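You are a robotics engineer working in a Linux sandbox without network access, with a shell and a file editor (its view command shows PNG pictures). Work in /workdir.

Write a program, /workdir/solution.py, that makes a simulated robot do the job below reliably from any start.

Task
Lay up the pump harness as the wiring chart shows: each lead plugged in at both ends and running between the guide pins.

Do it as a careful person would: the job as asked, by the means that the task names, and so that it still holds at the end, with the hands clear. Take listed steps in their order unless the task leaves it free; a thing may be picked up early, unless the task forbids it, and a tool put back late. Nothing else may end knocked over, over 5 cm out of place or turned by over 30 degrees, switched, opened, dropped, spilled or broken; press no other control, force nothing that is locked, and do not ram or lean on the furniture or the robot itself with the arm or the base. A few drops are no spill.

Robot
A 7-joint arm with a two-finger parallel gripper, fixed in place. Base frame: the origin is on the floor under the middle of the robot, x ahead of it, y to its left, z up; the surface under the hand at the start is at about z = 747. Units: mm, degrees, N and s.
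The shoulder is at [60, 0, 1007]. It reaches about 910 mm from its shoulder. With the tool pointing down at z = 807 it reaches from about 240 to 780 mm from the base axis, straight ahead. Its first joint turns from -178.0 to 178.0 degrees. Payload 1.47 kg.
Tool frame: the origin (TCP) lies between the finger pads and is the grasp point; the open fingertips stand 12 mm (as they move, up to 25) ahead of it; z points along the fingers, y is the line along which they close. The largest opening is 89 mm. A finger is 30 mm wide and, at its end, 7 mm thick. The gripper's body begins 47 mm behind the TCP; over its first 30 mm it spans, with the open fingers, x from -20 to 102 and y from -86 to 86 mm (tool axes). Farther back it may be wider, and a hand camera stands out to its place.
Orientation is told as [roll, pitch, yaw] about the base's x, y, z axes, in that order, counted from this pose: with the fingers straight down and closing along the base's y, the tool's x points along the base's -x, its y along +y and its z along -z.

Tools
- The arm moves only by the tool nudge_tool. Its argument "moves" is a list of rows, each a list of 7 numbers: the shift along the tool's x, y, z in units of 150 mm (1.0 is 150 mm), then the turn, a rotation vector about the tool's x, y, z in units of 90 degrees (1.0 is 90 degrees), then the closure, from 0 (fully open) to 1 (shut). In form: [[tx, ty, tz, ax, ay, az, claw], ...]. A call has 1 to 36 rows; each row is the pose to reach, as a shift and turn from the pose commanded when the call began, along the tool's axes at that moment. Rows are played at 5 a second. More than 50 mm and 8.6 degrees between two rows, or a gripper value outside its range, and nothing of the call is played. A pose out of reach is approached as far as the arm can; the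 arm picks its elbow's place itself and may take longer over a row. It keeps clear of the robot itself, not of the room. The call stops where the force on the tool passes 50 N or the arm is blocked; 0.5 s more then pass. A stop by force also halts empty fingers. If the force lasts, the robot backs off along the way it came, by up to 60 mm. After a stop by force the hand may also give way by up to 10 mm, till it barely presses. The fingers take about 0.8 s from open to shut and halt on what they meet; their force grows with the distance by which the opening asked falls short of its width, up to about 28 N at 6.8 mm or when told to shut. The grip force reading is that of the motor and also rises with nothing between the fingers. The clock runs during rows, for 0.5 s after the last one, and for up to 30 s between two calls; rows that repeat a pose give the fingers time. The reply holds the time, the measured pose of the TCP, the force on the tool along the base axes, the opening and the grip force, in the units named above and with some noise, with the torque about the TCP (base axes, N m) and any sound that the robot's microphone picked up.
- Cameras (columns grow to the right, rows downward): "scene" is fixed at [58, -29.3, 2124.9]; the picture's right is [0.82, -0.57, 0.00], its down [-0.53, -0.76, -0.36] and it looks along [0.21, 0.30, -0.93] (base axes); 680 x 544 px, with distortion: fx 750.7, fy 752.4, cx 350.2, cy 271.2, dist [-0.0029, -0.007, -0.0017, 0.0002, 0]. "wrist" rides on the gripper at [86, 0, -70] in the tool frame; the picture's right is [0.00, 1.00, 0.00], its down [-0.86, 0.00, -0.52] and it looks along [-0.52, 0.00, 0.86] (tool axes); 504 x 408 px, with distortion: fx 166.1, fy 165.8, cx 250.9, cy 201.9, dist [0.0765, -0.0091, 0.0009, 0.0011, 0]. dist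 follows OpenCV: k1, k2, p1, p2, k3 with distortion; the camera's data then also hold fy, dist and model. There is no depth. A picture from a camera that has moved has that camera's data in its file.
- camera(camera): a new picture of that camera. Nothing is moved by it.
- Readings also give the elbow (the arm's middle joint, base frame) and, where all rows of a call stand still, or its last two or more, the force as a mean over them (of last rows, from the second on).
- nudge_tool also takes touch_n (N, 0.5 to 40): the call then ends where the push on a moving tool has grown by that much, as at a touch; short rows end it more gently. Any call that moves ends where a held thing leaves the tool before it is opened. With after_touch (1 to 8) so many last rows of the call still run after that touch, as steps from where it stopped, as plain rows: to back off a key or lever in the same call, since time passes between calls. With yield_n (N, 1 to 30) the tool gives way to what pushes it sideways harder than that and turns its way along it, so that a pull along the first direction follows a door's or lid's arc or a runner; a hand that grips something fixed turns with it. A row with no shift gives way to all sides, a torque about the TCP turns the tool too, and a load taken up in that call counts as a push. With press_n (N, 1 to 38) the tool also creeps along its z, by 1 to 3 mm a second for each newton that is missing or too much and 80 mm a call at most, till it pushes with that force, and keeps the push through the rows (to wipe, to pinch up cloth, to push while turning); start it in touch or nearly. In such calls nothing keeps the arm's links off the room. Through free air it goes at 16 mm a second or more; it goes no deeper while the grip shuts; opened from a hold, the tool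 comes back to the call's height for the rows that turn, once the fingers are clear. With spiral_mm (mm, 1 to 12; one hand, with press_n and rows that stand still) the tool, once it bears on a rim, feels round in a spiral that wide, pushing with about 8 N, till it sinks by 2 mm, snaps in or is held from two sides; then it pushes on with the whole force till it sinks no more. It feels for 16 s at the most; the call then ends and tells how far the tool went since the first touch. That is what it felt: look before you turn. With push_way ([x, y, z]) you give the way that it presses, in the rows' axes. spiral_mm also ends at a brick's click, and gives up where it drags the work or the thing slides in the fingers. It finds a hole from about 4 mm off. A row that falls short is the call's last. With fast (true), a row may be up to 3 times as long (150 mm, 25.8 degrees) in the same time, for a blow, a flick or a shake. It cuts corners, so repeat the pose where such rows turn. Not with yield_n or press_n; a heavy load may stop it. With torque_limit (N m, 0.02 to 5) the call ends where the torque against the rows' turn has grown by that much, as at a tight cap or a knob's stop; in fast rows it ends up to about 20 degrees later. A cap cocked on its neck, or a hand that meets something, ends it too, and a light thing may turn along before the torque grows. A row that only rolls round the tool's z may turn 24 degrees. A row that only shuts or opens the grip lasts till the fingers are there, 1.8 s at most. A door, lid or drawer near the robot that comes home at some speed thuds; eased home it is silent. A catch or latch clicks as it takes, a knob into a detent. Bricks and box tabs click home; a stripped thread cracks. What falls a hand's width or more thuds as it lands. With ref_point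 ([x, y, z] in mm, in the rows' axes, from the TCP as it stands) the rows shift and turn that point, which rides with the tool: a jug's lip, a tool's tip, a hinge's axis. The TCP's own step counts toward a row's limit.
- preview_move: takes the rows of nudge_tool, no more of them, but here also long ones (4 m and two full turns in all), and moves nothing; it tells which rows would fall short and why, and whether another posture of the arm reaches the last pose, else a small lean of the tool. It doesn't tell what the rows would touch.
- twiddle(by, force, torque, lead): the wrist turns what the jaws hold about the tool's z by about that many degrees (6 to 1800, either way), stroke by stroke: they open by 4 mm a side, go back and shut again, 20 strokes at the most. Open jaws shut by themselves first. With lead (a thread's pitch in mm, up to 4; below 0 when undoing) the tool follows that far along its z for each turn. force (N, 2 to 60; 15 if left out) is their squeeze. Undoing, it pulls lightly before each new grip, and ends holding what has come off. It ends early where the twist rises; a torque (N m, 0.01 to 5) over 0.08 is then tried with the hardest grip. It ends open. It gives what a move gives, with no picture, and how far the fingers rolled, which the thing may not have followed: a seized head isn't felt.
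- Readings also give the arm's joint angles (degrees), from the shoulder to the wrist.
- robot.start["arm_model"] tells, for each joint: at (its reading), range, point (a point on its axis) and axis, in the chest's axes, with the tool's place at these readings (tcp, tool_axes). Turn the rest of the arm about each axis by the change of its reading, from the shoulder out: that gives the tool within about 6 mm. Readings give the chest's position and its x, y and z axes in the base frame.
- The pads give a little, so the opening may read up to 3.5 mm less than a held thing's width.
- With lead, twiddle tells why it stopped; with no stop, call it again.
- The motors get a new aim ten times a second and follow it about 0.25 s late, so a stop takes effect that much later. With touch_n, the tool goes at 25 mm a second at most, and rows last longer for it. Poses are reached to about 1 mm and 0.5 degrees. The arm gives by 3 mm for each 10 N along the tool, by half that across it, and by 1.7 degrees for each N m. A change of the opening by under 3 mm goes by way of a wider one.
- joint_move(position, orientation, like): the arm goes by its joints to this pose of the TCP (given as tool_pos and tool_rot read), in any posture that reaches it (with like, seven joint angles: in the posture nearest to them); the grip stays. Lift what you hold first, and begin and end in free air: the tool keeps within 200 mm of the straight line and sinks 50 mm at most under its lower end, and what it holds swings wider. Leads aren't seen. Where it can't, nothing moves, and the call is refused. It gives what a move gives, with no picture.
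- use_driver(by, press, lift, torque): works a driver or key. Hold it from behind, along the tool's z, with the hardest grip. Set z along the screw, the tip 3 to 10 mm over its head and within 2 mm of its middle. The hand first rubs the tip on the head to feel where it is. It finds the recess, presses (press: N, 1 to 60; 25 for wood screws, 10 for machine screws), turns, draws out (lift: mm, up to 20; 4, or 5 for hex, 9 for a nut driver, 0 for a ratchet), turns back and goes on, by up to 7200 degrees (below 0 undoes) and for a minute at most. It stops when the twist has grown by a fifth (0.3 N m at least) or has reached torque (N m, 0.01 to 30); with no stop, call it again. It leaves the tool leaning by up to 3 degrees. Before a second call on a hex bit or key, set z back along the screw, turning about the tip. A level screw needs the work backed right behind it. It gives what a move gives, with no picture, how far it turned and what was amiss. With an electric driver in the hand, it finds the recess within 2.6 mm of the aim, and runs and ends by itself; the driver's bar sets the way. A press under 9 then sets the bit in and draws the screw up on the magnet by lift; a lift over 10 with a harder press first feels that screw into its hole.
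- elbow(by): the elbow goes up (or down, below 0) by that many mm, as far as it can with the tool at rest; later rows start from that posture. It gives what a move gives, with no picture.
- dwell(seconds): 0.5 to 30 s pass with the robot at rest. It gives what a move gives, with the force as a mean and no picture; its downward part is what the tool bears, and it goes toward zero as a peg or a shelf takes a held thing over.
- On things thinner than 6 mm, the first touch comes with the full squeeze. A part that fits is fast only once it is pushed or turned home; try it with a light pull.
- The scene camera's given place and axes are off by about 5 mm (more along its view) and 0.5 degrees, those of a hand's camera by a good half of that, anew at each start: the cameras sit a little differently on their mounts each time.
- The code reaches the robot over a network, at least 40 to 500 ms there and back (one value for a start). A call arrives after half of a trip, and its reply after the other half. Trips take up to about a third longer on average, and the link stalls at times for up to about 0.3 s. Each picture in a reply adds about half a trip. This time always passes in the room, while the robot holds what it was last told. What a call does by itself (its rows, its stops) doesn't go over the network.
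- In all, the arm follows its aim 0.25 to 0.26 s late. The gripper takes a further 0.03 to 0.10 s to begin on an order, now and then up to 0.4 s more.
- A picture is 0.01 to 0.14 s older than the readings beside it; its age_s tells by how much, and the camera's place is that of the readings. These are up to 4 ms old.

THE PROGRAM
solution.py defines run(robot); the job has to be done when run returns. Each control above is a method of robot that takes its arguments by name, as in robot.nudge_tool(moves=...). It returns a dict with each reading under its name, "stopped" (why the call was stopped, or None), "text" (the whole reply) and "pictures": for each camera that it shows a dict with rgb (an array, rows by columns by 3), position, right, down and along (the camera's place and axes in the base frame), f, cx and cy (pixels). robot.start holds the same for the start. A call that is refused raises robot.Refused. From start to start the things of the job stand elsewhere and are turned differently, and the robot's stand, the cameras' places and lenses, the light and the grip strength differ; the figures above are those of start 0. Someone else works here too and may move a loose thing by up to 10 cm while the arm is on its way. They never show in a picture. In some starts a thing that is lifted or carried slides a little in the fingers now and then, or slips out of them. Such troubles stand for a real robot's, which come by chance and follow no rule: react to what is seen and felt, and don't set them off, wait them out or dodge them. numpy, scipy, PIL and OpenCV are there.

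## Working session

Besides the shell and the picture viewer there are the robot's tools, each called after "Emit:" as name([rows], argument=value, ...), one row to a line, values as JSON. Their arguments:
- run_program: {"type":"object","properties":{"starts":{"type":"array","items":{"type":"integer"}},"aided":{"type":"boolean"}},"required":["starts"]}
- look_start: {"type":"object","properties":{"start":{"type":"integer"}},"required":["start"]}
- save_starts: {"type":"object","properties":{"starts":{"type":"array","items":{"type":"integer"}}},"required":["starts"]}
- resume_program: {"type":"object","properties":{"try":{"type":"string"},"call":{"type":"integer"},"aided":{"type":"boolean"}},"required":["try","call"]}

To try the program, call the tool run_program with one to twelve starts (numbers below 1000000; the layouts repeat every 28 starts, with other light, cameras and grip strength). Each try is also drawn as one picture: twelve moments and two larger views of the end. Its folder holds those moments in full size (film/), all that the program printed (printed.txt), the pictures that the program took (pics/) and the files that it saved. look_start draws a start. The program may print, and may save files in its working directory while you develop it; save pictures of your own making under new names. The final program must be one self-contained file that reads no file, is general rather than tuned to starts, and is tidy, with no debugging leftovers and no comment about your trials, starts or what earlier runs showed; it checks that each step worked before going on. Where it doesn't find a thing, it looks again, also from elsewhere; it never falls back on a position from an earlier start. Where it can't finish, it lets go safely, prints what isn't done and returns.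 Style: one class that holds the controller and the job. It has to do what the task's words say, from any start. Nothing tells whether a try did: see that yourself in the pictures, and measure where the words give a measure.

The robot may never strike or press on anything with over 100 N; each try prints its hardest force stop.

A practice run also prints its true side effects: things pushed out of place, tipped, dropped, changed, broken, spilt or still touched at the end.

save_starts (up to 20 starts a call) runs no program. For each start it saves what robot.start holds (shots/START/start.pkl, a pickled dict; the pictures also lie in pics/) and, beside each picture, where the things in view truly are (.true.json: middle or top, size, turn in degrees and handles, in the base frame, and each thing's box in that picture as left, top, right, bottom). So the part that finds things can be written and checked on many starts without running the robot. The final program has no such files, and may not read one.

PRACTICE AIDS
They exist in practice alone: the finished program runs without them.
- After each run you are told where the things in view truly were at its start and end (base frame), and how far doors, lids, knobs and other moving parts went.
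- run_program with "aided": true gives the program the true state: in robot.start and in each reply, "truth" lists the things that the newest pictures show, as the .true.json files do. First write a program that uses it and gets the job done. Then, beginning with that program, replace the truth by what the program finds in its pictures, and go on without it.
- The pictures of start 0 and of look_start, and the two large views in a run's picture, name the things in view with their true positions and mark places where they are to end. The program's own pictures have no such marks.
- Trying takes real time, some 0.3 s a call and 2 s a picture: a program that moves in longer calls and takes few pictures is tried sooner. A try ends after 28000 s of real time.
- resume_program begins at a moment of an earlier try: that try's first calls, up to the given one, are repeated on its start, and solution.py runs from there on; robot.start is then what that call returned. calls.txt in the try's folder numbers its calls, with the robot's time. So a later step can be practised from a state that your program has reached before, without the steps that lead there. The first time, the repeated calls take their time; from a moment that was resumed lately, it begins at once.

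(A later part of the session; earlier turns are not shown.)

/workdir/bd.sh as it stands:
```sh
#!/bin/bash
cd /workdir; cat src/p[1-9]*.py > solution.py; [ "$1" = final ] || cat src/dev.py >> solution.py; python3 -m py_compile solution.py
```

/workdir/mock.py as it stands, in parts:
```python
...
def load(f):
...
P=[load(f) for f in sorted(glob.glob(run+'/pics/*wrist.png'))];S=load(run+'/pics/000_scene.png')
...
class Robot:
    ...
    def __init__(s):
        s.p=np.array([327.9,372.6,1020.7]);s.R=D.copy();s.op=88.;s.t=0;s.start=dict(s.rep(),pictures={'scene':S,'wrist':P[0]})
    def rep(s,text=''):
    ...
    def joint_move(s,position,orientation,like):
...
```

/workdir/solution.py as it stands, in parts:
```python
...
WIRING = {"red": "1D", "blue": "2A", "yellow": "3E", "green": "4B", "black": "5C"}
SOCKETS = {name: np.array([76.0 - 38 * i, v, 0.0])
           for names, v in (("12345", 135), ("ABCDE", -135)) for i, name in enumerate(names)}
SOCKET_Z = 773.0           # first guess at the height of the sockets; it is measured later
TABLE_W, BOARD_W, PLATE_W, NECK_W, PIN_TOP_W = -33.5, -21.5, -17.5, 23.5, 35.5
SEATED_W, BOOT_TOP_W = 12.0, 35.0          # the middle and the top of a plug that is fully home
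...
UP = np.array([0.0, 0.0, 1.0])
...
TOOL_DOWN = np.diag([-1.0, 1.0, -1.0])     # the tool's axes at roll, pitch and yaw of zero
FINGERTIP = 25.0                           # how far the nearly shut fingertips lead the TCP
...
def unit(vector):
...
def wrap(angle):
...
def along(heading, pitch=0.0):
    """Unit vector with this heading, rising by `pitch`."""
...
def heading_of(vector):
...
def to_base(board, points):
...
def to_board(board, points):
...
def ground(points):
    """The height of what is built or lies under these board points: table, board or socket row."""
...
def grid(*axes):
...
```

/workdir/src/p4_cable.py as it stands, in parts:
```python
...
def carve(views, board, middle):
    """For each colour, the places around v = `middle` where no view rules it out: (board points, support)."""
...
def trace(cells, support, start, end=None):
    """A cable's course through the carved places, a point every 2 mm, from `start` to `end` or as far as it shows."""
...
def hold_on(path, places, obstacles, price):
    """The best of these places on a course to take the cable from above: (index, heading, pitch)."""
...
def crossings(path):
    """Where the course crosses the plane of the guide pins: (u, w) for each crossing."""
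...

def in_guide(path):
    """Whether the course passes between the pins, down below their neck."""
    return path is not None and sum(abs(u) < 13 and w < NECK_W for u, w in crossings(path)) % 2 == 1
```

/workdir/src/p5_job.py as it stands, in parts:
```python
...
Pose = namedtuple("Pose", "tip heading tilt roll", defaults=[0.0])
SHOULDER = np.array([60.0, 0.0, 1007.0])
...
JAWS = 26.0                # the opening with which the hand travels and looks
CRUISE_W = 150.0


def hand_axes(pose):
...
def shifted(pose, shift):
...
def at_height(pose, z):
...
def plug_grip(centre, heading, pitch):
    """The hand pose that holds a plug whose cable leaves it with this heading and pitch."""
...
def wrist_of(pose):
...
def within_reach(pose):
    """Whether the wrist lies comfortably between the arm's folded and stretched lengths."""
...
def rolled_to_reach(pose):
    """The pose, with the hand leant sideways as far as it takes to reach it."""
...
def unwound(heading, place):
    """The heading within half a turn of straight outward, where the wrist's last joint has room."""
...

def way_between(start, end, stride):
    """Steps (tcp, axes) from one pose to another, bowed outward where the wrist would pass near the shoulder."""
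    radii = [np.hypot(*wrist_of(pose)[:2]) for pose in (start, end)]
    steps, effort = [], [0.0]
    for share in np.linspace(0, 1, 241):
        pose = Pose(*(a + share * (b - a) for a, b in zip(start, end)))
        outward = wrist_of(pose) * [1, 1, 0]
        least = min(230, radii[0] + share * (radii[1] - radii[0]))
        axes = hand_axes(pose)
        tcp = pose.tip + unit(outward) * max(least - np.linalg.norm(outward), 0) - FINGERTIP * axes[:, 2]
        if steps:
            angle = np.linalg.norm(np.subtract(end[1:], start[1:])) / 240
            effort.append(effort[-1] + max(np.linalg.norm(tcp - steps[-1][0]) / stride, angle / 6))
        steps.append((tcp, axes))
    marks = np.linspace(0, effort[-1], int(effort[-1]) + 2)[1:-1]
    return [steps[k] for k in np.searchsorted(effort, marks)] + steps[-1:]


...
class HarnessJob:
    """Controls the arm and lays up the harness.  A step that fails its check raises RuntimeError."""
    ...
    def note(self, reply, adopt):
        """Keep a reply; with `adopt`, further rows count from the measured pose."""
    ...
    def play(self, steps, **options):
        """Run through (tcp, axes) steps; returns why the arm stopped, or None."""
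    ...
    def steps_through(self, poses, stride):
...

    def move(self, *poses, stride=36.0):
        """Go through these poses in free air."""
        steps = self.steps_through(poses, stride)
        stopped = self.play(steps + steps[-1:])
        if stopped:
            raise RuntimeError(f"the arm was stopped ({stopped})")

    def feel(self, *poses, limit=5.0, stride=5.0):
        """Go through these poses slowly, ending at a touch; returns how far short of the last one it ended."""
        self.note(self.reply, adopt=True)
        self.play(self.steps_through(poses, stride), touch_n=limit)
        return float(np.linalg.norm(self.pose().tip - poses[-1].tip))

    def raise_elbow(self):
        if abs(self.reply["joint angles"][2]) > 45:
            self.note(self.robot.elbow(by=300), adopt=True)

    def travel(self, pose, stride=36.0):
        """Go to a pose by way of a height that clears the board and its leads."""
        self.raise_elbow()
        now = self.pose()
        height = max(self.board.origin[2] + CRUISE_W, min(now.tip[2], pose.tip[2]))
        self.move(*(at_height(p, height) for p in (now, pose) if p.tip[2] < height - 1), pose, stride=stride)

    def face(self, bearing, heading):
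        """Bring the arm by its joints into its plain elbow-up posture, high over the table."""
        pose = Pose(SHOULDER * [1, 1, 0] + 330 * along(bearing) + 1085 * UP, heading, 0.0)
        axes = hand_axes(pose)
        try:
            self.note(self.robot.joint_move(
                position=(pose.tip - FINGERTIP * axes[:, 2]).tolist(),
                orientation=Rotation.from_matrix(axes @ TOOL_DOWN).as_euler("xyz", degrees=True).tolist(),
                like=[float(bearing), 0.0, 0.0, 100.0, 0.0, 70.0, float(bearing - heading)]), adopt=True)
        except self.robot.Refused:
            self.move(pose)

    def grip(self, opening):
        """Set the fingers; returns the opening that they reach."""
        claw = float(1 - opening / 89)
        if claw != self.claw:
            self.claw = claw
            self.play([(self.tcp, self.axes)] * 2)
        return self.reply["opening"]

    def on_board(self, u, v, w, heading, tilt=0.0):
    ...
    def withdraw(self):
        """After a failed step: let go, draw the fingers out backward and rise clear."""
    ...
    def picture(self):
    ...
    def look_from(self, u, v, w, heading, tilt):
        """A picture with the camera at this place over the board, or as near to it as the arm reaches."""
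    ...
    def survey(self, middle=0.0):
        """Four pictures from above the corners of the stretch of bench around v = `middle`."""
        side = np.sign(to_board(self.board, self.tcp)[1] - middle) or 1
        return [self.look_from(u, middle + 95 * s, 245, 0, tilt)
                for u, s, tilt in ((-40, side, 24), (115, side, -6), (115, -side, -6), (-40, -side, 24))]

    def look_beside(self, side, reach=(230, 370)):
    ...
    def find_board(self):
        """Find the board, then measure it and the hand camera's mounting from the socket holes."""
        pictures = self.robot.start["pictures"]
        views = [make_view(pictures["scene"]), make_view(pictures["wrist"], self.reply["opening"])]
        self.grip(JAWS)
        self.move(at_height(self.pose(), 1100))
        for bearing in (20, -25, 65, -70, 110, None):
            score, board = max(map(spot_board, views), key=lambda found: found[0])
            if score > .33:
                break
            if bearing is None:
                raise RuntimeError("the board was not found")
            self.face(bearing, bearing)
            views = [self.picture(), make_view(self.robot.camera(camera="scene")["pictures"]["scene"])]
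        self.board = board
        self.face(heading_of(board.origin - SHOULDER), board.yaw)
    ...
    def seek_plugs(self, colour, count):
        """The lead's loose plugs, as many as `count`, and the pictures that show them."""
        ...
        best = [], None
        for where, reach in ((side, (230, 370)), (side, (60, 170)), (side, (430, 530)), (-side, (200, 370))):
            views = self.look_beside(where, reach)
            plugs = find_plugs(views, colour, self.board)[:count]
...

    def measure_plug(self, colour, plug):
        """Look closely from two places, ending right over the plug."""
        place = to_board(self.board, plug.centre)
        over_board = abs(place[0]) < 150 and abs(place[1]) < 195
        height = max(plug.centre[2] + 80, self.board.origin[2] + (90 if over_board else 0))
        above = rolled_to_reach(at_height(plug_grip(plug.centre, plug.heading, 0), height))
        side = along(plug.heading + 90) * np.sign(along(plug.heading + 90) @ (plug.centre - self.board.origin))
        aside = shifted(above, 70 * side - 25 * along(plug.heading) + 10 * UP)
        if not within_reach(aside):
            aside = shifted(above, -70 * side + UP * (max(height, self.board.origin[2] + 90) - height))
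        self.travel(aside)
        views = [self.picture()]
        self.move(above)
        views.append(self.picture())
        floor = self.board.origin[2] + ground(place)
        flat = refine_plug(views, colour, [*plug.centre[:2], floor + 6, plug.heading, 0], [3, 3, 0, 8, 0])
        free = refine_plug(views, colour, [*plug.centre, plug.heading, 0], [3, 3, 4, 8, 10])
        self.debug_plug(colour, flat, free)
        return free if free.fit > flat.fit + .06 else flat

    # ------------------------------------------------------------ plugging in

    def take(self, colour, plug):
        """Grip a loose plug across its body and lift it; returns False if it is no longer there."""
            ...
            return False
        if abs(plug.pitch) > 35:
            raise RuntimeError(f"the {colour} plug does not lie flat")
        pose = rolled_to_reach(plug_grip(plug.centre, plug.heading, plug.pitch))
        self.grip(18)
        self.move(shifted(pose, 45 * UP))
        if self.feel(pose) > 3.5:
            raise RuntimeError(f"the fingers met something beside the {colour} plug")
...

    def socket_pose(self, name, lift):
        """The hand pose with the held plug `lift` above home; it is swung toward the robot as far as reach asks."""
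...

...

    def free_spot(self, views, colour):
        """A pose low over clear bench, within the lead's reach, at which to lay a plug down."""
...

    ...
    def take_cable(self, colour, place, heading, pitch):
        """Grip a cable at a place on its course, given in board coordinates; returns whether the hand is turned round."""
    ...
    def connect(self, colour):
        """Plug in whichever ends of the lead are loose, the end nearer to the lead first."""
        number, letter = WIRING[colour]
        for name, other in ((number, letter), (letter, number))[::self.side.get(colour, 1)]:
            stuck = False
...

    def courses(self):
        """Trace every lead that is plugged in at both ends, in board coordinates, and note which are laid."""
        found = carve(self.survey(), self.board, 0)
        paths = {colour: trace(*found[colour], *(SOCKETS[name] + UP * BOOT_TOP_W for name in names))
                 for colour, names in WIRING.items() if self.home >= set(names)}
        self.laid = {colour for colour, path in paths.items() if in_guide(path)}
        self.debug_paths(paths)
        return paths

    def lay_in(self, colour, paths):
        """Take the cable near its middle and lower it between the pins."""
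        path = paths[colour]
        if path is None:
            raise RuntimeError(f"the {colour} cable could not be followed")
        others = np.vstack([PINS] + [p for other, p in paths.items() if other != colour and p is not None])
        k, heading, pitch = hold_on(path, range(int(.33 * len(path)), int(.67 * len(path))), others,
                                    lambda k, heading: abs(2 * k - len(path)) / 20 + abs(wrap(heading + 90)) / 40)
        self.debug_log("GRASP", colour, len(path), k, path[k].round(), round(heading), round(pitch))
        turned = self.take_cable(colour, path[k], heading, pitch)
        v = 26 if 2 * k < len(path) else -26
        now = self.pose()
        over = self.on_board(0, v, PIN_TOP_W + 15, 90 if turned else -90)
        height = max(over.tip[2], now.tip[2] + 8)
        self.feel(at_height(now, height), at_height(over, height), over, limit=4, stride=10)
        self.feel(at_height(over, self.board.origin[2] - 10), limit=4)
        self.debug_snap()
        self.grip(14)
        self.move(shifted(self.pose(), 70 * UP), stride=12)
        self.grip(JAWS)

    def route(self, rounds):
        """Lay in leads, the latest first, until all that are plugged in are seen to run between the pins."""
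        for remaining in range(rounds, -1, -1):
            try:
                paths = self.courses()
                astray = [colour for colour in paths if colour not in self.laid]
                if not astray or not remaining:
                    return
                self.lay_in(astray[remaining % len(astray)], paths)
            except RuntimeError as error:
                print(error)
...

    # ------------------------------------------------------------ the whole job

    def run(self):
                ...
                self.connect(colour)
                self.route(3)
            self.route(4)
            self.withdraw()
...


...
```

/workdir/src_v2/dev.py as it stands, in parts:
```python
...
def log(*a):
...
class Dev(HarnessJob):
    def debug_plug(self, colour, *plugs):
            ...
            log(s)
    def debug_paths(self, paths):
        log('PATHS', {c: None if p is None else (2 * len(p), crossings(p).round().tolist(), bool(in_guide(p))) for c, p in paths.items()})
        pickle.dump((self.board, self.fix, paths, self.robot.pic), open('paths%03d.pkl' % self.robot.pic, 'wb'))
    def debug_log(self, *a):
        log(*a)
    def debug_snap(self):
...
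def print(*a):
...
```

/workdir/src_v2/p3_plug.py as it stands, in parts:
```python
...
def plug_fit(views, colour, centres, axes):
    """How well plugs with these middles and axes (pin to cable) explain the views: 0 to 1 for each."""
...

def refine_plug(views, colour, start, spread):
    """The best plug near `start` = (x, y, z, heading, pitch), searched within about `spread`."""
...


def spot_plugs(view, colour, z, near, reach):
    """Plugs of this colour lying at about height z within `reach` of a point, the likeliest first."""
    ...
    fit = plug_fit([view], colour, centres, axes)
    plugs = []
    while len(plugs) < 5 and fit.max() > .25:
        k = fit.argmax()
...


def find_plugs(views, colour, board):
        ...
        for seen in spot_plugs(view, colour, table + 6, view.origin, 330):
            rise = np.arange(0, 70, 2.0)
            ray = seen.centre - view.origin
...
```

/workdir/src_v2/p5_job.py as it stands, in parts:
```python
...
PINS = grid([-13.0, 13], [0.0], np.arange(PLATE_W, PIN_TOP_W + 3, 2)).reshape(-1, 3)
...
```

View /workdir/v/a.png

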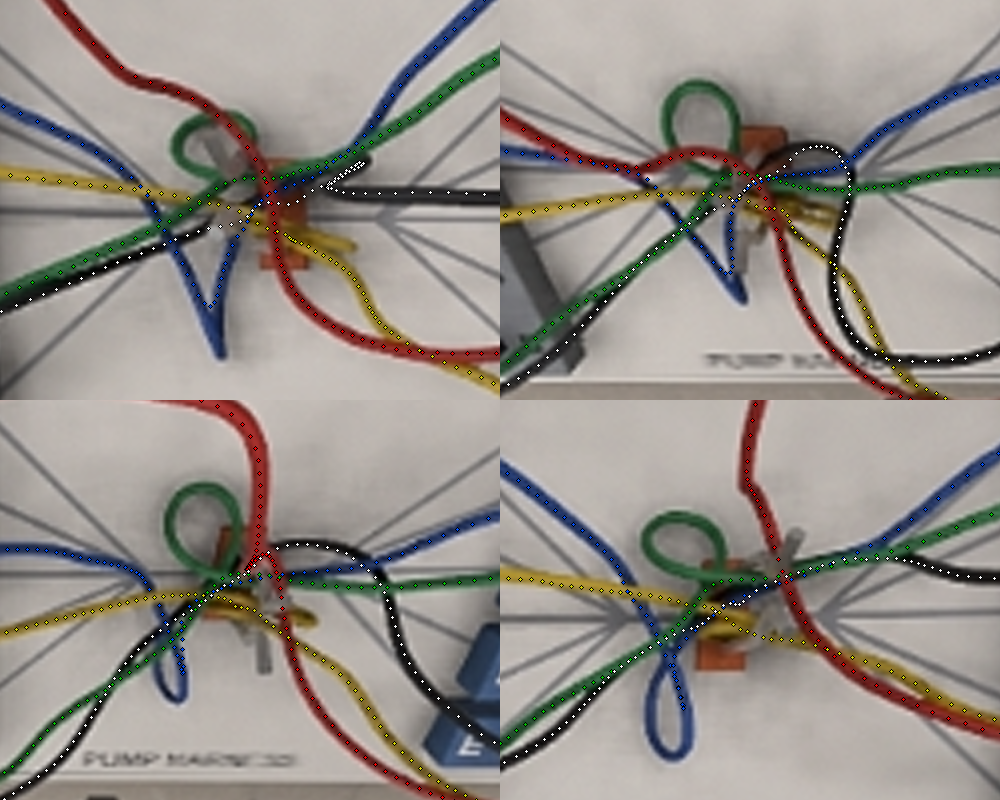

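```bash
cd /workdir && python3 - <<'E'
import re
def sub(s,a,b):
    assert s.count(a)==1,(s.count(a),a)
    return s.replace(a,b)
def between(s,a,b,new):
    i=s.index(a);j=s.index(b,i);return s[:i]+new+s[j:]

s=open('src/p3_plug.py').read()
s=between(s,'def refine_plug(','def spot_plugs(','''def resting_height(pitch):
    """The height of a plug's middle over what its pin end rests on."""
    sin, cos = np.sin(np.radians(pitch)), np.cos(np.radians(pitch))
    return np.maximum(13 * abs(sin) + 6 * cos, 23 * sin + 2 * cos)


def refine_plug(views, colour, start, spread, floor=None):
    """The best plug near `start` = (x, y, z, heading, pitch), within about `spread`, resting on `floor` if given."""
    best, spread = np.array(start, float), np.array(spread, float)
    steps = np.random.default_rng(0).normal(size=(9, 300, 5))
    for batch in steps:
        trials = best + batch * spread
        if floor is not None:
            trials[:, 2] = floor + resting_height(trials[:, 4])
        fit = plug_fit(views, colour, trials[:, :3], along(trials[:, 3], trials[:, 4]))
        elite = trials[np.argsort(-fit)[:25]]
        best, spread = elite.mean(0), .8 * elite.std(0) + .25 * spread
    fit = plug_fit(views, colour, best[None, :3], along(best[3], best[4])[None])[0]
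    return SimpleNamespace(centre=best[:3], heading=wrap(best[3]), pitch=best[4], fit=float(fit))


''')
s=between(s,'            rise = np.arange(0, 70, 2.0)','    plugs = []\n    for plug in sorted(found','''            rise, pitch = grid(np.arange(0, 70, 2.0), [0.0, 20, 40]).reshape(-1, 2).T
            ray = seen.centre - view.origin
            centres = seen.centre + np.outer(rise, ray / ray[2])
            fit = plug_fit(views, colour, centres, along(seen.heading, pitch)) - (rise + pitch) / 1000
            k = fit.argmax()
            if fit[k] > .3:
                found.append(refine_plug(views, colour, [*centres[k], seen.heading, pitch[k]], [2, 2, 1, 8, 6]))
''')
open('src/p3_plug.py','w').write(s)

s=open('src/p4_cable.py').read()
s=between(s,'def in_guide(','    return path is not None','''def in_guide(path, height):
    """Whether the course passes between the pins, below this height."""
''').replace('w < NECK_W for','w < height for')
open('src/p4_cable.py','w').write(s)

s=open('src/p5_job.py').read()
s=sub(s,'def way_between(','''def plain_posture(model, pose):
    """The joint angles with which the arm reaches a pose with its elbow straight up."""
    goal = hand_axes(pose)

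    def miss(joints):
        tcp, axes = np.array(model["tcp"], float), np.transpose(model["tool_axes"])
        for point, axis, angle in list(zip(model["point"], model["axis"], joints - model["at"]))[::-1]:
            spin = Rotation.from_rotvec(angle * unit(axis), degrees=True).as_matrix()
            tcp, axes = point + spin @ (tcp - point), spin @ axes
        return np.r_[tcp + SHOULDER * UP + FINGERTIP * axes[:, 2] - pose.tip, 200 * (axes - goal).ravel(), 10 * joints[2]]

    bearing = heading_of(wrist_of(pose))
    limits = np.transpose(model["range"])
    guess = np.clip([bearing, 10, 0, 110, 0, 60, bearing - unwound(pose.heading, pose.tip)], limits[0] + 1, limits[1] - 1)
    return optimize.least_squares(miss, guess, bounds=limits, max_nfev=40).x


def way_between(''')
s=sub(s,'CRUISE_W = 150.0\n','''CRUISE_W = 150.0
BACK_OFF = 25.0            # a plug comes down this far outside its socket
''')
s=between(s,'    def move(self','    def feel(','''    def jump(self, pose):
        """Go to a pose by the joints, ending with the elbow up; returns whether the arm could."""
        axes = hand_axes(pose)
        try:
            reply = self.robot.joint_move(
                position=(pose.tip - FINGERTIP * axes[:, 2]).tolist(),
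                orientation=Rotation.from_matrix(axes @ TOOL_DOWN).as_euler("xyz", degrees=True).tolist(),
                like=plain_posture(self.robot.start["arm_model"], pose).tolist())
        except self.robot.Refused:
            return False
        self.note(reply, adopt=True)
        return not reply["stopped"]

    def move(self, *poses, stride=36.0):
        """Go through these poses in free air; high up, an elbow that has drifted sideways is set right on the way."""
        steps = self.steps_through(poses, stride)
        steps += steps[-1:]
        size = -(-len(steps) // (1 + len(steps) // 15))
        for first in range(0, len(steps), size):
            if abs(self.reply["joint angles"][2]) > 30 and self.pose().tip[2] > SOCKET_Z + CRUISE_W - 30:
                self.jump(self.pose())
            stopped = self.play(steps[first:first + size])
            if stopped:
                raise RuntimeError(f"the arm was stopped ({stopped})")

''')
s=between(s,'    def raise_elbow(','    def travel(','')
s=s.replace('        self.raise_elbow()\n','')
s=between(s,'    def face(','    def grip(','''    def face(self, bearing, heading):
        """Bring the hand to rest high over the table, in this direction from the robot."""
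        pose = Pose(SHOULDER * [1, 1, 0] + 330 * along(bearing) + 1085 * UP, heading, 0.0)
        if not self.jump(pose):
            self.play(self.steps_through([pose], 30))

''')
s=sub(s,'''        """Four pictures from above the corners of the stretch of bench around v = `middle`."""
        side = np.sign(to_board(self.board, self.tcp)[1] - middle) or 1
        return [self.look_from(u, middle + 95 * s, 245, 0, tilt)
                for u, s, tilt in ((-40, side, 24), (115, side, -6), (115, -side, -6), (-40, -side, 24))]
''','''        """Pictures from above the corners and the centre of the stretch of bench around v = `middle`."""
        v = 100 * (np.sign(to_board(self.board, self.tcp)[1] - middle) or 1)
        return [self.look_from(u, middle + v, w, 0, tilt) for u, v, w, tilt in
                ((-40, v, 250, 24), (115, v, 245, -6), (40, 0, 225, -6), (115, -v, 245, -6), (-40, -v, 250, 24))]
''')
s=sub(s,'''        for where, reach in ((side, (230, 370)), (side, (60, 170)), (side, (430, 530)), (-side, (200, 370))):
''','''        for where, reach in ((side, (230, 370) if count == 2 else (170, 290)), (side, (60, 190)),
                             (side, (400, 530)), (-side, (200, 370))):
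''')
s=between(s,'    def measure_plug(','    # ------------------------------------------------------------ plugging in','''    def measure_plug(self, colour, plug):
        """Look closely from both sides and from right over the plug, ending there."""
        place = to_board(self.board, plug.centre)
        near_board = abs(place[0]) < 190 and abs(place[1]) < 270
        height = max(plug.centre[2] + 80, self.board.origin[2] + (85 if near_board else 0))
        above = rolled_to_reach(at_height(plug_grip(plug.centre, plug.heading, 20 if near_board else 0), height))
        left = along(plug.heading + 90)
        asides = [shifted(above, side * 70 * left - 20 * along(plug.heading)) for side in (1, -1)]
        asides = [pose if max(abs(to_board(self.board, pose.tip)[:2]) - [120, 170]) > 0
                  else at_height(pose, max(height, self.board.origin[2] + 125)) for pose in asides]
        views = []
        for pose in [*filter(within_reach, asides), above]:
            (self.move if views else self.travel)(pose)
            views.append(self.picture())
        floor = self.board.origin[2] + ground(to_board(self.board, plug.centre - 18 * along(plug.heading)))
        start = [*plug.centre, plug.heading]
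        flat = refine_plug(views, colour, [*start, 0], [3, 3, 0, 8, 0], floor)
        resting = refine_plug(views, colour, [*start, plug.pitch], [3, 3, 0, 8, 14], floor)
        free = refine_plug(views, colour, [*start, plug.pitch], [3, 3, 4, 8, 14])
        self.debug_measure(colour, plug, len(views), flat, resting, free)
        return max((flat.fit + .06, 0, flat), (resting.fit + .03, 1, resting), (free.fit, 2, free))[2]

''')
s=sub(s,'''        if abs(plug.pitch) > 35:
            raise RuntimeError(f"the {colour} plug does not lie flat")
''','''        if not -25 < plug.pitch < 60:
            raise RuntimeError(f"the {colour} plug stands too steeply")
''')
s=sub(s,'self.move(shifted(pose, 45 * UP))\n        if self.feel(pose)','self.move(shifted(pose, -45 * hand_axes(pose)[:, 2]))\n        if self.feel(pose)')
s=between(s,'    def socket_pose(','    def free_spot(','''    def socket_pose(self, name, lift, back=0.0):
        """The hand pose with the held plug `lift` above home and `back` outside it, swung toward the robot as reach asks."""
        side = np.sign(SOCKETS[name][1])
        centre = to_base(self.board, SOCKETS[name] + UP * SEATED_W)
        poses = [plug_grip(centre, self.board.yaw - side * (90 - swing), 90) for swing in range(6, 48, 2)]
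        pose = next((pose for pose in poses if within_reach(shifted(pose, -BACK_OFF * along(pose.heading)))), poses[-1])
        return shifted(pose, lift * UP - back * along(pose.heading))

    def carry(self, name, other):
        """Bring the held plug up beside its socket, lifting its cable over what stands on the board."""
        goal = self.socket_pose(name, 50, BACK_OFF)
        start = at_height(self.pose(), self.board.origin[2] + CRUISE_W - 15)
        over = at_height(self.socket_pose(name, 0), start.tip[2])._replace(tilt=20.0)
        if other in self.home:
            inward = to_base(self.board, SOCKETS[other]) - start.tip
            start = shifted(start, unit(inward * [1, 1, 0]) * max(np.hypot(*inward[:2]) - 320, 0))
            span = np.linalg.norm(SOCKETS[name] - SOCKETS[other])
            over = at_height(over, self.board.origin[2] + SEATED_W + np.sqrt(max(350 ** 2 - span ** 2, 140 ** 2)))
        self.move(start, over, shifted(goal, 25 * UP), goal, stride=28)

    def push_home(self, name, spiral):
        """From beside the socket, set the plug on its hole and press it in; returns whether it snapped."""
        hover = self.socket_pose(name, 14.5)
        if self.feel(self.socket_pose(name, 16.5, BACK_OFF), self.socket_pose(name, 16.5)) > 4:
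            return False
        self.feel(hover)
        self.play([(self.tcp, self.axes)] * 3, press_n=20, spiral_mm=spiral, push_way=(-self.axes[2]).tolist())
        if "snap" not in self.reply["text"] and self.pose().tip[2] < hover.tip[2] - 8:
            self.feel(shifted(self.pose(), -7 * UP), limit=22, stride=1)
        return "snap" in self.reply["text"]

    def plug_in(self, name):
        for spiral in (5, 9):
            if not 10.3 < self.reply["opening"] < 13.5:
                raise RuntimeError("the plug slipped from the fingers")
            if self.push_home(name, spiral):
                self.home.add(name)
                self.grip(20)
                self.move(self.socket_pose(name, 7, 36), stride=15)
                self.grip(JAWS)
                return
            self.debug_snap()
            self.move(shifted(self.pose(), 20 * UP), self.socket_pose(name, 40, BACK_OFF), stride=8)
        raise RuntimeError(f"the plug did not snap into socket {name}")

''')
s=sub(s,'''the end nearer to the lead first."""''','''the far row's first, which draws the lead across the board."""''')
s=sub(s,'((number, letter), (letter, number))[::self.side','((letter, number), (number, letter))[::self.side')
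s=between(s,'    def courses(','    # ------------------------------------------------------------ the whole job','''    def courses(self):
        """Trace every lead that is plugged in at both ends, from its numbered socket on, in board coordinates."""
        found = carve(self.survey(), self.board, 0)
        paths = {colour: trace(*found[colour], *(SOCKETS[name] + UP * BOOT_TOP_W for name in names))
                 for colour, names in WIRING.items() if self.home >= set(names)}
        self.debug_paths(paths)
        return paths

    def lay_in(self, colour, paths, bias):
        """Take the cable beside the point that is to lie in the guide, `bias` past its middle, and lower it between the pins."""
        path = paths[colour]
        first, second = (np.linalg.norm(SOCKETS[name]) for name in WIRING[colour])
        middle = len(path) + (first - second) / 2 + bias
        others = np.vstack([PINS] + [p for other, p in paths.items() if other != colour and p is not None])
        k, heading, pitch = hold_on(path, range(int(middle / 2) - 32, int(middle / 2) + 33), others,
                                    lambda k, heading: abs(abs(2 * k - middle) - 22) / 6 + abs(wrap(heading + 90)) / 60)
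        v = np.copysign(np.clip(abs(middle - 2 * k), 22, 36), middle - 2 * k)
        self.debug_log("GRASP", colour, 2 * len(path), round(middle), 2 * k, path[k].round(), round(heading), round(pitch), "v", round(v))
        turned = self.take_cable(colour, path[k], heading, pitch)
        now = self.pose()
        over = self.on_board(0, v, PIN_TOP_W + 15, 90 if turned else -90)
        height = max(over.tip[2], now.tip[2] + 8)
        self.feel(at_height(now, height), at_height(over, height), over, limit=4, stride=10)
        self.feel(at_height(over, self.board.origin[2] - 12), limit=4)
        self.debug_snap()
        self.grip(14)
        self.move(shifted(self.pose(), 70 * UP), stride=12)
        self.grip(JAWS)

    def route(self, rounds, height):
        """Lay in leads until all that are plugged in are seen to pass between the pins below this height."""
        tries = Counter()
        for remaining in range(rounds, -1, -1):
            try:
                paths = self.courses()
                self.laid = {colour for colour, path in paths.items() if in_guide(path, PIN_TOP_W - 5)}
                astray = [colour for colour, path in paths.items() if path is not None and not in_guide(path, height)]
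                if not astray or not remaining:
                    return
                colour = min(astray, key=tries.get if False else lambda colour: tries[colour])
                tries[colour] += 1
                self.lay_in(colour, paths, (0, 18, -18)[(tries[colour] - 1) % 3])
            except RuntimeError as error:
                print(error)
                self.withdraw()

'''.replace('key=tries.get if False else lambda','key=lambda'))
s=sub(s,'self.route(3)','self.route(4, NECK_W + 4)')
s=sub(s,'self.route(4)','self.route(6, NECK_W - 2)')
open('src/p5_job.py','w').write(s)

s=open('src/dev.py').read()
s=between(s,'    def debug_paths','    def debug_log','''    def debug_measure(self, colour, plug, n, *fits):
        self.debug_plug(colour, *fits)
        pickle.dump((self.board, self.fix, colour, plug, n, self.robot.pic, [t for t in self.robot.truth if t['name'] == colour + ' harness plug']), open('meas%03d.pkl' % self.robot.pic, 'wb'))
    def debug_paths(self, paths):
        def low(p):
            m = len(p) // 4; k = m + p[m:-m, 2].argmin(); return [2 * int(k)] + p[k].round().astype(int).tolist()
        log('PATHS', ' '.join('%s:%s' % (c[:3], None if p is None else '%d x%s low%s' % (2 * len(p), crossings(p).round().astype(int).tolist(), low(p))) for c, p in paths.items()))
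        pickle.dump((self.board, self.fix, paths, self.robot.pic), open('paths%03d.pkl' % self.robot.pic, 'wb'))
''')
open('src/dev.py','w').write(s)
s=open('mock.py').read()
s=s.replace("pictures={'scene':S,'wrist':P[0]})","pictures={'scene':S,'wrist':P[0]},arm_model=pickle.load(open('/workdir/shots/0/start.pkl','rb'))['arm_model'])")
open('mock.py','w').write(s)
E
./bd.sh && time python3 mock.py 019_start4 2>&1 | tail -8; python3 - <<'E'
import runpy,os,pickle,time,numpy as np
os.chdir('/tmp/mock');np.set_printoptions(suppress=True,precision=0)
g=runpy.run_path('/workdir/solution.py');globals().update(g)
from types import SimpleNamespace
m=pickle.load(open('/workdir/shots/1/start.pkl','rb'))['arm_model']
for o,yaw in (([335,477,773],45),([425,0,773],0),([520,300,773],45)):
    j=HarnessJob.__new__(HarnessJob);j.board=SimpleNamespace(origin=np.array(o,float),yaw=yaw)
    for n in '15AE':
        p=j.socket_pose(n,0,25);t=time.time()
        print(o,n,round(90-abs(p.heading-yaw)),plain_posture(m,p),plain_posture(m,at_height(p,910)._replace(tilt=20)),'%.2f'%(time.time()-t))
E
```

```text
home 1234BDE laid ['green']
time 628.3999999999983
[335, 477, 773] 1 34 [ 95.  78.  -0.  46. -73.  97. 127.] [ 79.  41.  -0.  65. -21.  74.  96.] 0.02
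[335, 477, 773] 5 16 [103.  78.  -0.  45. -55. 117. 136.] [ 87.  22.  -0.  94. -19.  74. 123.] 0.02
[335, 477, 773] A 6 [  18.   67.    0.   67.   68.   98. -137.] [  36.   28.   -0.   86.   22.   69. -102.] 0.02
[335, 477, 773] E 6 [  11.   46.    0.  106.   61.   94. -156.] [  33.    0.    0.  123.   23.   60. -108.] 0.01
[425, 0, 773] 1 6 [ 47.  58.  -0.  83. -50. 106. 150.] [ 29.   7.  -0. 114. -20.  68. 122.] 0.01
[425, 0, 773] 5 6 [ 60.  45.  -0. 107. -37. 103. 164.] [ 41. -16.  -0. 139. -17.  70. 133.] 0.01
[425, 0, 773] A 6 [ -47.   58.    0.   83.   50.  106. -150.] [ -29.    7.    0.  114.   20.   68. -122.] 0.01
[425, 0, 773] E 6 [ -60.   45.    0.  107.   37.  103. -164.] [ -41.  -16.    0.  139.   17.   70. -133.] 0.01
[520, 300, 773] 1 6 [ 74.  71.  -0.  59. -67. 101. 134.] [ 57.  31.  -0.  82. -21.  71. 104.] 0.02
[520, 300, 773] 5 6 [ 82.  49.  -0. 101. -59.  96. 154.] [ 60.   3.  -0. 120. -22.  62. 111.] 0.02
[520, 300, 773] A 30 [  -3.   79.    0.   45.   72.   99. -127.] [ 14.  40.   0.  67.  21.  74. -97.] 0.02
[520, 300, 773] E 12 [ -10.   76.    0.   49.   53.  117. -138.] [   6.   20.    0.   96.   19.   74. -124.] 0.02
real	1m0.103s
user	1m2.493s
sys	0m1.646s
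```

Emit:
run_program(starts=[0,1,4,6,9,10,16,18], aided=true)

```text
start 0: the program ran to its end; ended at 1418 s after 883 calls; force stops 0; side effects: none; picture: runs/020_start0/film.png
truly, at the start (base frame, mm): red harness lead middle [216.0, 678.0, 744.0]; red harness plug middle [152.0, 562.0, 746.0], turned -22.0 degrees; red harness plug middle [193.0, 545.0, 746.0], turned -18.0 degrees; blue harness lead middle [626.0, 202.0, 743.0]; blue harness plug middle [512.0, 140.0, 746.0], turned -44.0 degrees; blue harness plug middle [542.0, 94.0, 746.0], turned -50.0 degrees; yellow harness lead middle [652.0, 186.0, 745.0]; yellow harness plug middle [611.0, 72.0, 746.0], turned 0.0 degrees; yellow harness plug middle [650.0, 42.0, 746.0], turned -11.0 degrees; green harness lead middle [133.0, 611.0, 743.0]; green harness plug middle [18.0, 543.0, 746.0], turned -50.0 degrees; green harness plug middle [46.0, 509.0, 746.0], turned -50.0 degrees; black harness lead middle [231.0, 453.0, 743.0]; black harness plug middle [122.0, 375.0, 746.0], turned -45.0 degrees; black harness plug middle [153.0, 344.0, 746.0], turned -45.0 degrees; wiring chart middle [674.0, 487.0, 873.0], turned -58.0 degrees
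truly, at the end (base frame, mm): red harness lead middle [426.0, 351.0, 824.0]; red harness plug middle [365.0, 485.0, 786.0], turned -173.0 degrees; red harness plug middle [475.0, 214.0, 785.0], turned 40.0 degrees; blue harness lead middle [433.0, 330.0, 805.0]; blue harness plug middle [339.0, 457.0, 786.0], turned 91.0 degrees; blue harness plug middle [556.0, 294.0, 785.0], turned -48.0 degrees; yellow harness lead middle [402.0, 326.0, 797.0]; yellow harness plug middle [311.0, 432.0, 786.0], turned -130.0 degrees; yellow harness plug middle [448.0, 187.0, 785.0], turned 85.0 degrees; green harness lead middle [406.0, 355.0, 820.0]; green harness plug middle [284.0, 405.0, 786.0], turned -86.0 degrees; green harness plug middle [529.0, 267.0, 785.0], turned 41.0 degrees; black harness lead middle [397.0, 331.0, 808.0]; black harness plug middle [258.0, 377.0, 786.0], turned 165.0 degrees; black harness plug middle [502.0, 240.0, 785.0], turned 40.0 degrees
blue: the plug slipped from the fingers
the fingers did not close on the yellow cable alone
the fingers did not close on the yellow cable alone
red: the plug slipped from the fingers
the fingers did not close on the blue cable alone
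the fingers did not close on the yellow cable alone
the fingers did not close on the blue cable alone
the fingers did not close on the yellow cable alone
the fingers did not close on the yellow cable alone
home 12345ABCDE laid ['black', 'blue', 'green', 'red']

start 1: the program ran to its end; ended at 1075 s after 569 calls; force stops 0; side effects: none; picture: runs/020_start1/film.png
truly, at the start (base frame, mm): red harness lead middle [113.0, 715.0, 744.0]; red harness plug middle [26.0, 611.0, 746.0], turned -38.0 degrees; red harness plug middle [50.0, 601.0, 746.0], turned -38.0 degrees; blue harness lead middle [447.0, 324.0, 752.0]; blue harness plug middle [329.0, 264.0, 746.0], turned -41.0 degrees; blue harness plug middle [363.0, 235.0, 746.0], turned -41.0 degrees; yellow harness lead middle [523.0, 237.0, 743.0]; yellow harness plug middle [413.0, 161.0, 746.0], turned -46.0 degrees; yellow harness plug middle [444.0, 130.0, 746.0], turned -46.0 degrees; green harness lead middle [64.0, 703.0, 744.0]; green harness plug middle [-59.0, 668.0, 746.0], turned -59.0 degrees; green harness plug middle [-48.0, 622.0, 746.0], turned -58.0 degrees; black harness lead middle [176.0, 607.0, 743.0]; black harness plug middle [89.0, 537.0, 746.0], turned -73.0 degrees; black harness plug middle [102.0, 495.0, 746.0], turned -73.0 degrees
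truly, at the end (base frame, mm): red harness lead middle [346.0, 511.0, 811.0]; red harness plug middle [294.0, 626.0, 785.0], turned -149.0 degrees; red harness plug middle [404.0, 356.0, 785.0], turned 39.0 degrees; blue harness lead middle [423.0, 532.0, 848.0]; blue harness plug middle [268.0, 599.0, 787.0], turned -101.0 degrees; blue harness plug middle [486.0, 435.0, 786.0], turned -5.0 degrees; yellow harness lead middle [331.0, 474.0, 828.0]; yellow harness plug middle [240.0, 573.0, 786.0], turned -114.0 degrees; yellow harness plug middle [378.0, 328.0, 785.0], turned 41.0 degrees; green harness lead middle [335.0, 506.0, 812.0]; green harness plug middle [213.0, 546.0, 786.0], turned -71.0 degrees; green harness plug middle [457.0, 409.0, 786.0], turned 36.0 degrees; black harness lead middle [312.0, 472.0, 803.0]; black harness plug middle [186.0, 519.0, 786.0], turned -120.0 degrees; black harness plug middle [431.0, 382.0, 785.0], turned 40.0 degrees
blue: the arm was stopped (stopped in row 6: the held thing left the tool; the commanded pose is now the measured one)
blue: the fingers did not close on the blue cable alone
blue: the fingers did not close on the blue plug alone
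home 12345ABCDE laid ['black', 'blue', 'green', 'red', 'yellow']

start 4: the program ran to its end; ended at 1226 s after 759 calls; force stops 0; side effects: none; picture: runs/020_start4/film.png
truly, at the start (base frame, mm): red harness lead middle [444.0, 287.0, 743.0]; red harness plug middle [311.0, 285.0, 746.0], turned -80.0 degrees; red harness plug middle [318.0, 241.0, 746.0], turned -80.0 degrees; blue harness lead middle [506.0, -259.0, 743.0]; blue harness plug middle [369.0, -265.0, 746.0], turned -67.0 degrees; blue harness plug middle [387.0, -305.0, 746.0], turned -67.0 degrees; yellow harness lead middle [585.0, -416.0, 743.0]; yellow harness plug middle [459.0, -371.0, 746.0], turned -100.0 degrees; yellow harness plug middle [452.0, -415.0, 746.0], turned -100.0 degrees; green harness lead middle [555.0, 395.0, 743.0]; green harness plug middle [424.0, 369.0, 746.0], turned -69.0 degrees; green harness plug middle [439.0, 328.0, 746.0], turned -69.0 degrees; black harness lead middle [436.0, 175.0, 743.0]; black harness plug middle [302.0, 182.0, 746.0], turned -83.0 degrees; black harness plug middle [307.0, 138.0, 746.0], turned -83.0 degrees
truly, at the end (base frame, mm): red harness lead middle [530.0, -67.0, 826.0]; red harness plug middle [550.0, 82.0, 791.0], turned 118.0 degrees; red harness plug middle [437.0, -185.0, 785.0], turned -5.0 degrees; blue harness lead middle [519.0, -54.0, 813.0]; blue harness plug middle [513.0, 86.0, 786.0], turned -175.0 degrees; blue harness plug middle [551.0, -185.0, 785.0], turned 47.0 degrees; yellow harness lead middle [464.0, -53.0, 821.0]; yellow harness plug middle [475.0, 86.0, 786.0], turned -175.0 degrees; yellow harness plug middle [399.0, -185.0, 785.0], turned 40.0 degrees;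 green harness lead middle [493.0, -50.0, 824.0]; green harness plug middle [437.0, 85.0, 785.0], turned -140.0 degrees; green harness plug middle [513.0, -185.0, 785.0], turned -4.0 degrees; black harness lead middle [449.0, -38.0, 814.0]; black harness plug middle [399.0, 85.0, 785.0], turned 140.0 degrees; black harness plug middle [475.0, -185.0, 785.0], turned -4.0 degrees
red: the plug slipped from the fingers
red: the red cable could not be followed
red: the red cable could not be followed
red: the red cable could not be followed
red: the red cable could not be followed
red: the red cable could not be followed
green: the arm was stopped (stopped in row 10: the held thing left the tool; the commanded pose is now the measured one)
home 2345ABCDE laid ['black', 'blue', 'green', 'yellow']

start 6: the program ran to its end; ended at 1626 s after 949 calls; force stops 0; side effects: none; picture: runs/020_start6/film.png
truly, at the start (base frame, mm): red harness lead middle [468.0, 431.0, 743.0]; red harness plug middle [334.0, 433.0, 746.0], turned -81.0 degrees; red harness plug middle [341.0, 389.0, 746.0], turned -81.0 degrees; blue harness lead middle [446.0, -136.0, 743.0]; blue harness plug middle [313.0, -127.0, 746.0], turned -85.0 degrees; blue harness plug middle [317.0, -170.0, 746.0], turned -85.0 degrees; yellow harness lead middle [525.0, -300.0, 743.0]; yellow harness plug middle [419.0, -219.0, 746.0], turned -118.0 degrees; yellow harness plug middle [399.0, -258.0, 746.0], turned -118.0 degrees; green harness lead middle [508.0, 608.0, 743.0]; green harness plug middle [375.0, 596.0, 746.0], turned -75.0 degrees; green harness plug middle [386.0, 553.0, 746.0], turned -75.0 degrees; black harness lead middle [392.0, 309.0, 743.0]; black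 harness plug middle [273.0, 318.0, 746.0], turned -109.0 degrees; black harness plug middle [259.0, 276.0, 746.0], turned -109.0 degrees; wiring chart middle [714.0, 1.0, 873.0], turned -88.0 degrees
truly, at the end (base frame, mm): red harness lead middle [432.0, 106.0, 820.0]; red harness plug middle [501.0, 235.0, 785.0], turned 99.0 degrees; red harness plug middle [387.0, -35.0, 785.0], turned -5.0 degrees; blue harness lead middle [486.0, 96.0, 817.0]; blue harness plug middle [463.0, 235.0, 785.0], turned -174.0 degrees; blue harness plug middle [501.0, -35.0, 785.0], turned 41.0 degrees; yellow harness lead middle [408.0, 92.0, 815.0]; yellow harness plug middle [425.0, 236.0, 785.0], turned -174.0 degrees; yellow harness plug middle [349.0, -36.0, 786.0], turned 79.0 degrees; green harness lead middle [441.0, 101.0, 824.0]; green harness plug middle [387.0, 236.0, 785.0], turned -130.0 degrees; green harness plug middle [463.0, -35.0, 785.0], turned -5.0 degrees; black harness lead middle [401.0, 106.0, 818.0]; black harness plug middle [349.0, 236.0, 786.0], turned -174.0 degrees; black harness plug middle [425.0, -35.0, 785.0], turned -5.0 degrees; wiring chart middle [714.0, 1.0, 873.0], turned -88.0 degrees
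the fingers did not close on the blue cable alone
red: the arm was stopped (stopped in row 1: the held thing left the tool; the commanded pose is now the measured one)
the fingers did not close on the blue cable alone
the fingers did not close on the blue cable alone
the fingers did not close on the blue cable alone
the fingers did not close on the blue cable alone
the fingers did not close on the blue cable alone
the fingers did not close on the blue cable alone
the fingers did not close on the blue cable alone
the fingers did not close on the blue cable alone
the fingers did not close on the blue cable alone
black: the plug did not snap into socket 5
the fingers did not close on the blue cable alone
the fingers did not close on the blue cable alone
the fingers did not close on the blue cable alone
the fingers did not close on the blue cable alone
the fingers did not close on the blue cable alone
the fingers did not close on the blue cable alone
the fingers did not close on the blue cable alone
the fingers did not close on the blue cable alone
the fingers did not close on the blue cable alone
home 12345ABCDE laid ['black', 'green', 'red']

start 9: the program ran to its end; ended at 1175 s after 571 calls; force stops 0; side effects: none; picture: runs/020_start9/film.png
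truly, at the start (base frame, mm): red harness lead middle [565.0, 405.0, 743.0]; red harness plug middle [447.0, 457.0, 746.0], turned -95.0 degrees; red harness plug middle [427.0, 410.0, 746.0], turned -105.0 degrees; blue harness lead middle [430.0, -220.0, 743.0]; blue harness plug middle [305.0, -173.0, 746.0], turned -101.0 degrees; blue harness plug middle [297.0, -216.0, 746.0], turned -101.0 degrees; yellow harness lead middle [554.0, -395.0, 743.0]; yellow harness plug middle [431.0, -342.0, 746.0], turned -104.0 degrees; yellow harness plug middle [421.0, -384.0, 746.0], turned -104.0 degrees; green harness lead middle [526.0, 473.0, 743.0]; green harness plug middle [385.0, 494.0, 746.0], turned -98.0 degrees; green harness plug middle [407.0, 435.0, 746.0], turned -86.0 degrees; black harness lead middle [488.0, 270.0, 743.0]; black harness plug middle [360.0, 309.0, 746.0], turned -97.0 degrees; black harness plug middle [355.0, 265.0, 746.0], turned -97.0 degrees; wiring chart middle [779.0, 28.0, 873.0], turned -95.0 degrees
truly, at the end (base frame, mm): red harness lead middle [496.0, 54.0, 830.0]; red harness plug middle [551.0, 185.0, 785.0], turned 110.0 degrees; red harness plug middle [437.0, -86.0, 786.0], turned -6.0 degrees; blue harness lead middle [523.0, 49.0, 813.0]; blue harness plug middle [513.0, 185.0, 785.0], turned -176.0 degrees; blue harness plug middle [551.0, -85.0, 785.0], turned 39.0 degrees; yellow harness lead middle [466.0, 56.0, 822.0]; yellow harness plug middle [475.0, 185.0, 785.0], turned -175.0 degrees; yellow harness plug middle [399.0, -85.0, 787.0], turned 40.0 degrees; green harness lead middle [487.0, 51.0, 826.0]; green harness plug middle [437.0, 185.0, 785.0], turned 140.0 degrees; green harness plug middle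 [513.0, -85.0, 785.0], turned -5.0 degrees; black harness lead middle [467.0, 54.0, 821.0]; black harness plug middle [399.0, 186.0, 785.0], turned -174.0 degrees; black harness plug middle [475.0, -85.0, 785.0], turned -5.0 degrees
black: the arm was stopped (stopped in row 9: the held thing left the tool; the commanded pose is now the measured one)
home 12345ABCDE laid ['black', 'blue', 'green', 'red', 'yellow']

start 10: the program ran to its end; ended at 1348 s after 850 calls; force stops 0; side effects: none; picture: runs/020_start10/film.png
truly, at the start (base frame, mm): red harness lead middle [505.0, 344.0, 744.0]; red harness plug middle [367.0, 345.0, 746.0], turned -81.0 degrees; red harness plug middle [385.0, 288.0, 746.0], turned -82.0 degrees; blue harness lead middle [512.0, -293.0, 743.0]; blue harness plug middle [404.0, -215.0, 746.0], turned -116.0 degrees; blue harness plug middle [384.0, -254.0, 746.0], turned -116.0 degrees; yellow harness lead middle [524.0, -354.0, 743.0]; yellow harness plug middle [396.0, -313.0, 746.0], turned -67.0 degrees; yellow harness plug middle [413.0, -354.0, 746.0], turned -67.0 degrees; green harness lead middle [452.0, 366.0, 743.0]; green harness plug middle [351.0, 454.0, 746.0], turned -119.0 degrees; green harness plug middle [328.0, 416.0, 746.0], turned -123.0 degrees; black harness lead middle [366.0, 205.0, 743.0]; black harness plug middle [248.0, 204.0, 746.0], turned -104.0 degrees; black harness plug middle [237.0, 162.0, 746.0], turned -104.0 degrees; lid middle [780.0, -500.0, 900.0], turned -90.0 degrees
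truly, at the end (base frame, mm): red harness lead middle [434.0, 23.0, 811.0]; red harness plug middle [501.0, 135.0, 785.0], turned 142.0 degrees; red harness plug middle [387.0, -135.0, 785.0], turned -5.0 degrees; blue harness lead middle [475.0, 4.0, 813.0]; blue harness plug middle [463.0, 136.0, 786.0], turned -174.0 degrees; blue harness plug middle [501.0, -135.0, 785.0], turned 40.0 degrees; yellow harness lead middle [410.0, -16.0, 817.0]; yellow harness plug middle [425.0, 136.0, 786.0], turned -173.0 degrees; yellow harness plug middle [349.0, -135.0, 786.0], turned -89.0 degrees; green harness lead middle [428.0, 163.0, 772.0]; green harness plug middle [401.0, 275.0, 746.0], turned 43.0 degrees; green harness plug middle [351.0, 238.0, 746.0], turned 85.0 degrees; black harness lead middle [394.0, -2.0, 809.0]; black harness plug middle [349.0, 135.0, 785.0], turned -175.0 degrees; black harness plug middle [425.0, -135.0, 785.0], turned -5.0 degrees; wiring chart middle [685.0, -15.0, 873.0], turned -86.0 degrees
the fingers did not close on the blue cable alone
the fingers did not close on the blue cable alone
the fingers did not close on the blue cable alone
yellow: the arm was stopped (stopped in row 11: the held thing left the tool; the commanded pose is now the measured one)
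yellow: the fingers did not close on the yellow plug alone
yellow: the fingers did not close on the yellow plug alone
green: the fingers met something beside the green plug
green: the fingers met something beside the green plug
green: the fingers did not close on the green cable alone
green: the fingers met something beside the green plug
home 1235ACDE laid ['black', 'blue', 'red', 'yellow']

start 16: the program ran to its end; ended at 1085 s after 657 calls; force stops 0; side effects: none; picture: runs/020_start16/film.png
truly, at the start (base frame, mm): red harness lead middle [361.0, 401.0, 743.0]; red harness plug middle [242.0, 342.0, 746.0], turned -55.0 degrees; red harness plug middle [266.0, 306.0, 746.0], turned -55.0 degrees; blue harness lead middle [520.0, -227.0, 743.0]; blue harness plug middle [386.0, -245.0, 746.0], turned -66.0 degrees; blue harness plug middle [404.0, -286.0, 746.0], turned -66.0 degrees; yellow harness lead middle [523.0, -373.0, 743.0]; yellow harness plug middle [389.0, -366.0, 746.0], turned -83.0 degrees; yellow harness plug middle [394.0, -410.0, 746.0], turned -83.0 degrees; green harness lead middle [471.0, 426.0, 744.0]; green harness plug middle [348.0, 475.0, 747.0], turned -102.0 degrees; green harness plug middle [343.0, 453.0, 746.0], turned -111.0 degrees; black harness lead middle [360.0, 67.0, 762.0]; black harness plug middle [257.0, 140.0, 746.0], turned -116.0 degrees; black harness plug middle [238.0, 101.0, 746.0], turned -116.0 degrees; wiring chart middle [726.0, 106.0, 873.0], turned -101.0 degrees
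truly, at the end (base frame, mm): red harness lead middle [438.0, 9.0, 820.0]; red harness plug middle [501.0, 135.0, 785.0], turned 137.0 degrees; red harness plug middle [387.0, -135.0, 786.0], turned -9.0 degrees; blue harness lead middle [466.0, -11.0, 814.0]; blue harness plug middle [463.0, 135.0, 785.0], turned -175.0 degrees; blue harness plug middle [501.0, -135.0, 785.0], turned 41.0 degrees; yellow harness lead middle [414.0, -15.0, 815.0]; yellow harness plug middle [425.0, 135.0, 785.0], turned -175.0 degrees; yellow harness plug middle [349.0, -135.0, 785.0], turned -6.0 degrees; green harness lead middle [478.0, 52.0, 783.0]; green harness plug middle [499.0, 188.0, 746.0], turned 60.0 degrees; green harness plug middle [430.0, -101.0, 763.0], turned 70.0 degrees; black harness lead middle [429.0, -1.0, 808.0]; black harness plug middle [349.0, 135.0, 785.0], turned 97.0 degrees; black harness plug middle [425.0, -135.0, 785.0], turned -6.0 degrees
the fingers did not close on the blue cable alone
green: the fingers met something beside the green plug
red: the fingers met something beside the red plug
home 12345ABCDE laid ['black', 'blue', 'red', 'yellow']

start 18: the program ran to its end; ended at 1899 s after 954 calls; force stops 0; side effects: none; picture: runs/020_start18/film.png
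truly, at the start (base frame, mm): red harness lead middle [107.0, 542.0, 744.0]; red harness plug middle [-24.0, 529.0, 746.0], turned -75.0 degrees; red harness plug middle [-12.0, 487.0, 746.0], turned -75.0 degrees; blue harness lead middle [579.0, 294.0, 743.0]; blue harness plug middle [483.0, 213.0, 746.0], turned -38.0 degrees; blue harness plug middle [517.0, 186.0, 746.0], turned -38.0 degrees; yellow harness lead middle [529.0, 223.0, 743.0]; yellow harness plug middle [467.0, 105.0, 746.0], turned -18.0 degrees; yellow harness plug middle [509.0, 91.0, 746.0], turned -18.0 degrees; green harness lead middle [135.0, 749.0, 743.0]; green harness plug middle [3.0, 731.0, 746.0], turned -73.0 degrees; green harness plug middle [16.0, 689.0, 746.0], turned -73.0 degrees; black harness lead middle [174.0, 632.0, 743.0]; black harness plug middle [73.0, 544.0, 746.0], turned -39.0 degrees; black harness plug middle [107.0, 517.0, 746.0], turned -39.0 degrees
truly, at the end (base frame, mm): red harness lead middle [357.0, 416.0, 815.0]; red harness plug middle [295.0, 555.0, 786.0], turned -141.0 degrees; red harness plug middle [405.0, 284.0, 785.0], turned 40.0 degrees; blue harness lead middle [415.0, 505.0, 812.0]; blue harness plug middle [267.0, 529.0, 785.0], turned -115.0 degrees; blue harness plug middle [485.0, 365.0, 785.0], turned 85.0 degrees; yellow harness lead middle [327.0, 406.0, 825.0]; yellow harness plug middle [240.0, 502.0, 785.0], turned -125.0 degrees; yellow harness plug middle [377.0, 258.0, 785.0], turned 86.0 degrees; green harness lead middle [337.0, 416.0, 820.0]; green harness plug middle [212.0, 474.0, 791.0], turned 168.0 degrees; green harness plug middle [458.0, 338.0, 785.0], turned 40.0 degrees; black harness lead middle [272.0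, 357.0, 774.0]; black harness plug middle [87.0, 281.0, 704.0], turned -91.0 degrees; black harness plug middle [431.0, 312.0, 785.0], turned 42.0 degrees
green: the arm was stopped (out of reach)
green: the plug slipped from the fingers
green: the green cable could not be followed
green: the green cable could not be followed
green: the green cable could not be followed
green: the green cable could not be followed
green: the green cable could not be followed
black: the arm was stopped (stopped in row 10: the held thing left the tool; the commanded pose is now the measured one)
black: the black cable could not be followed
black: the black cable could not be followed
black: the black cable could not be followed
black: the black cable could not be followed
black: the black cable could not be followed
the fingers did not close on the blue cable alone
the fingers did not close on the blue cable alone
the fingers did not close on the blue cable alone
home 123ABCDE laid ['blue', 'red', 'yellow']
```

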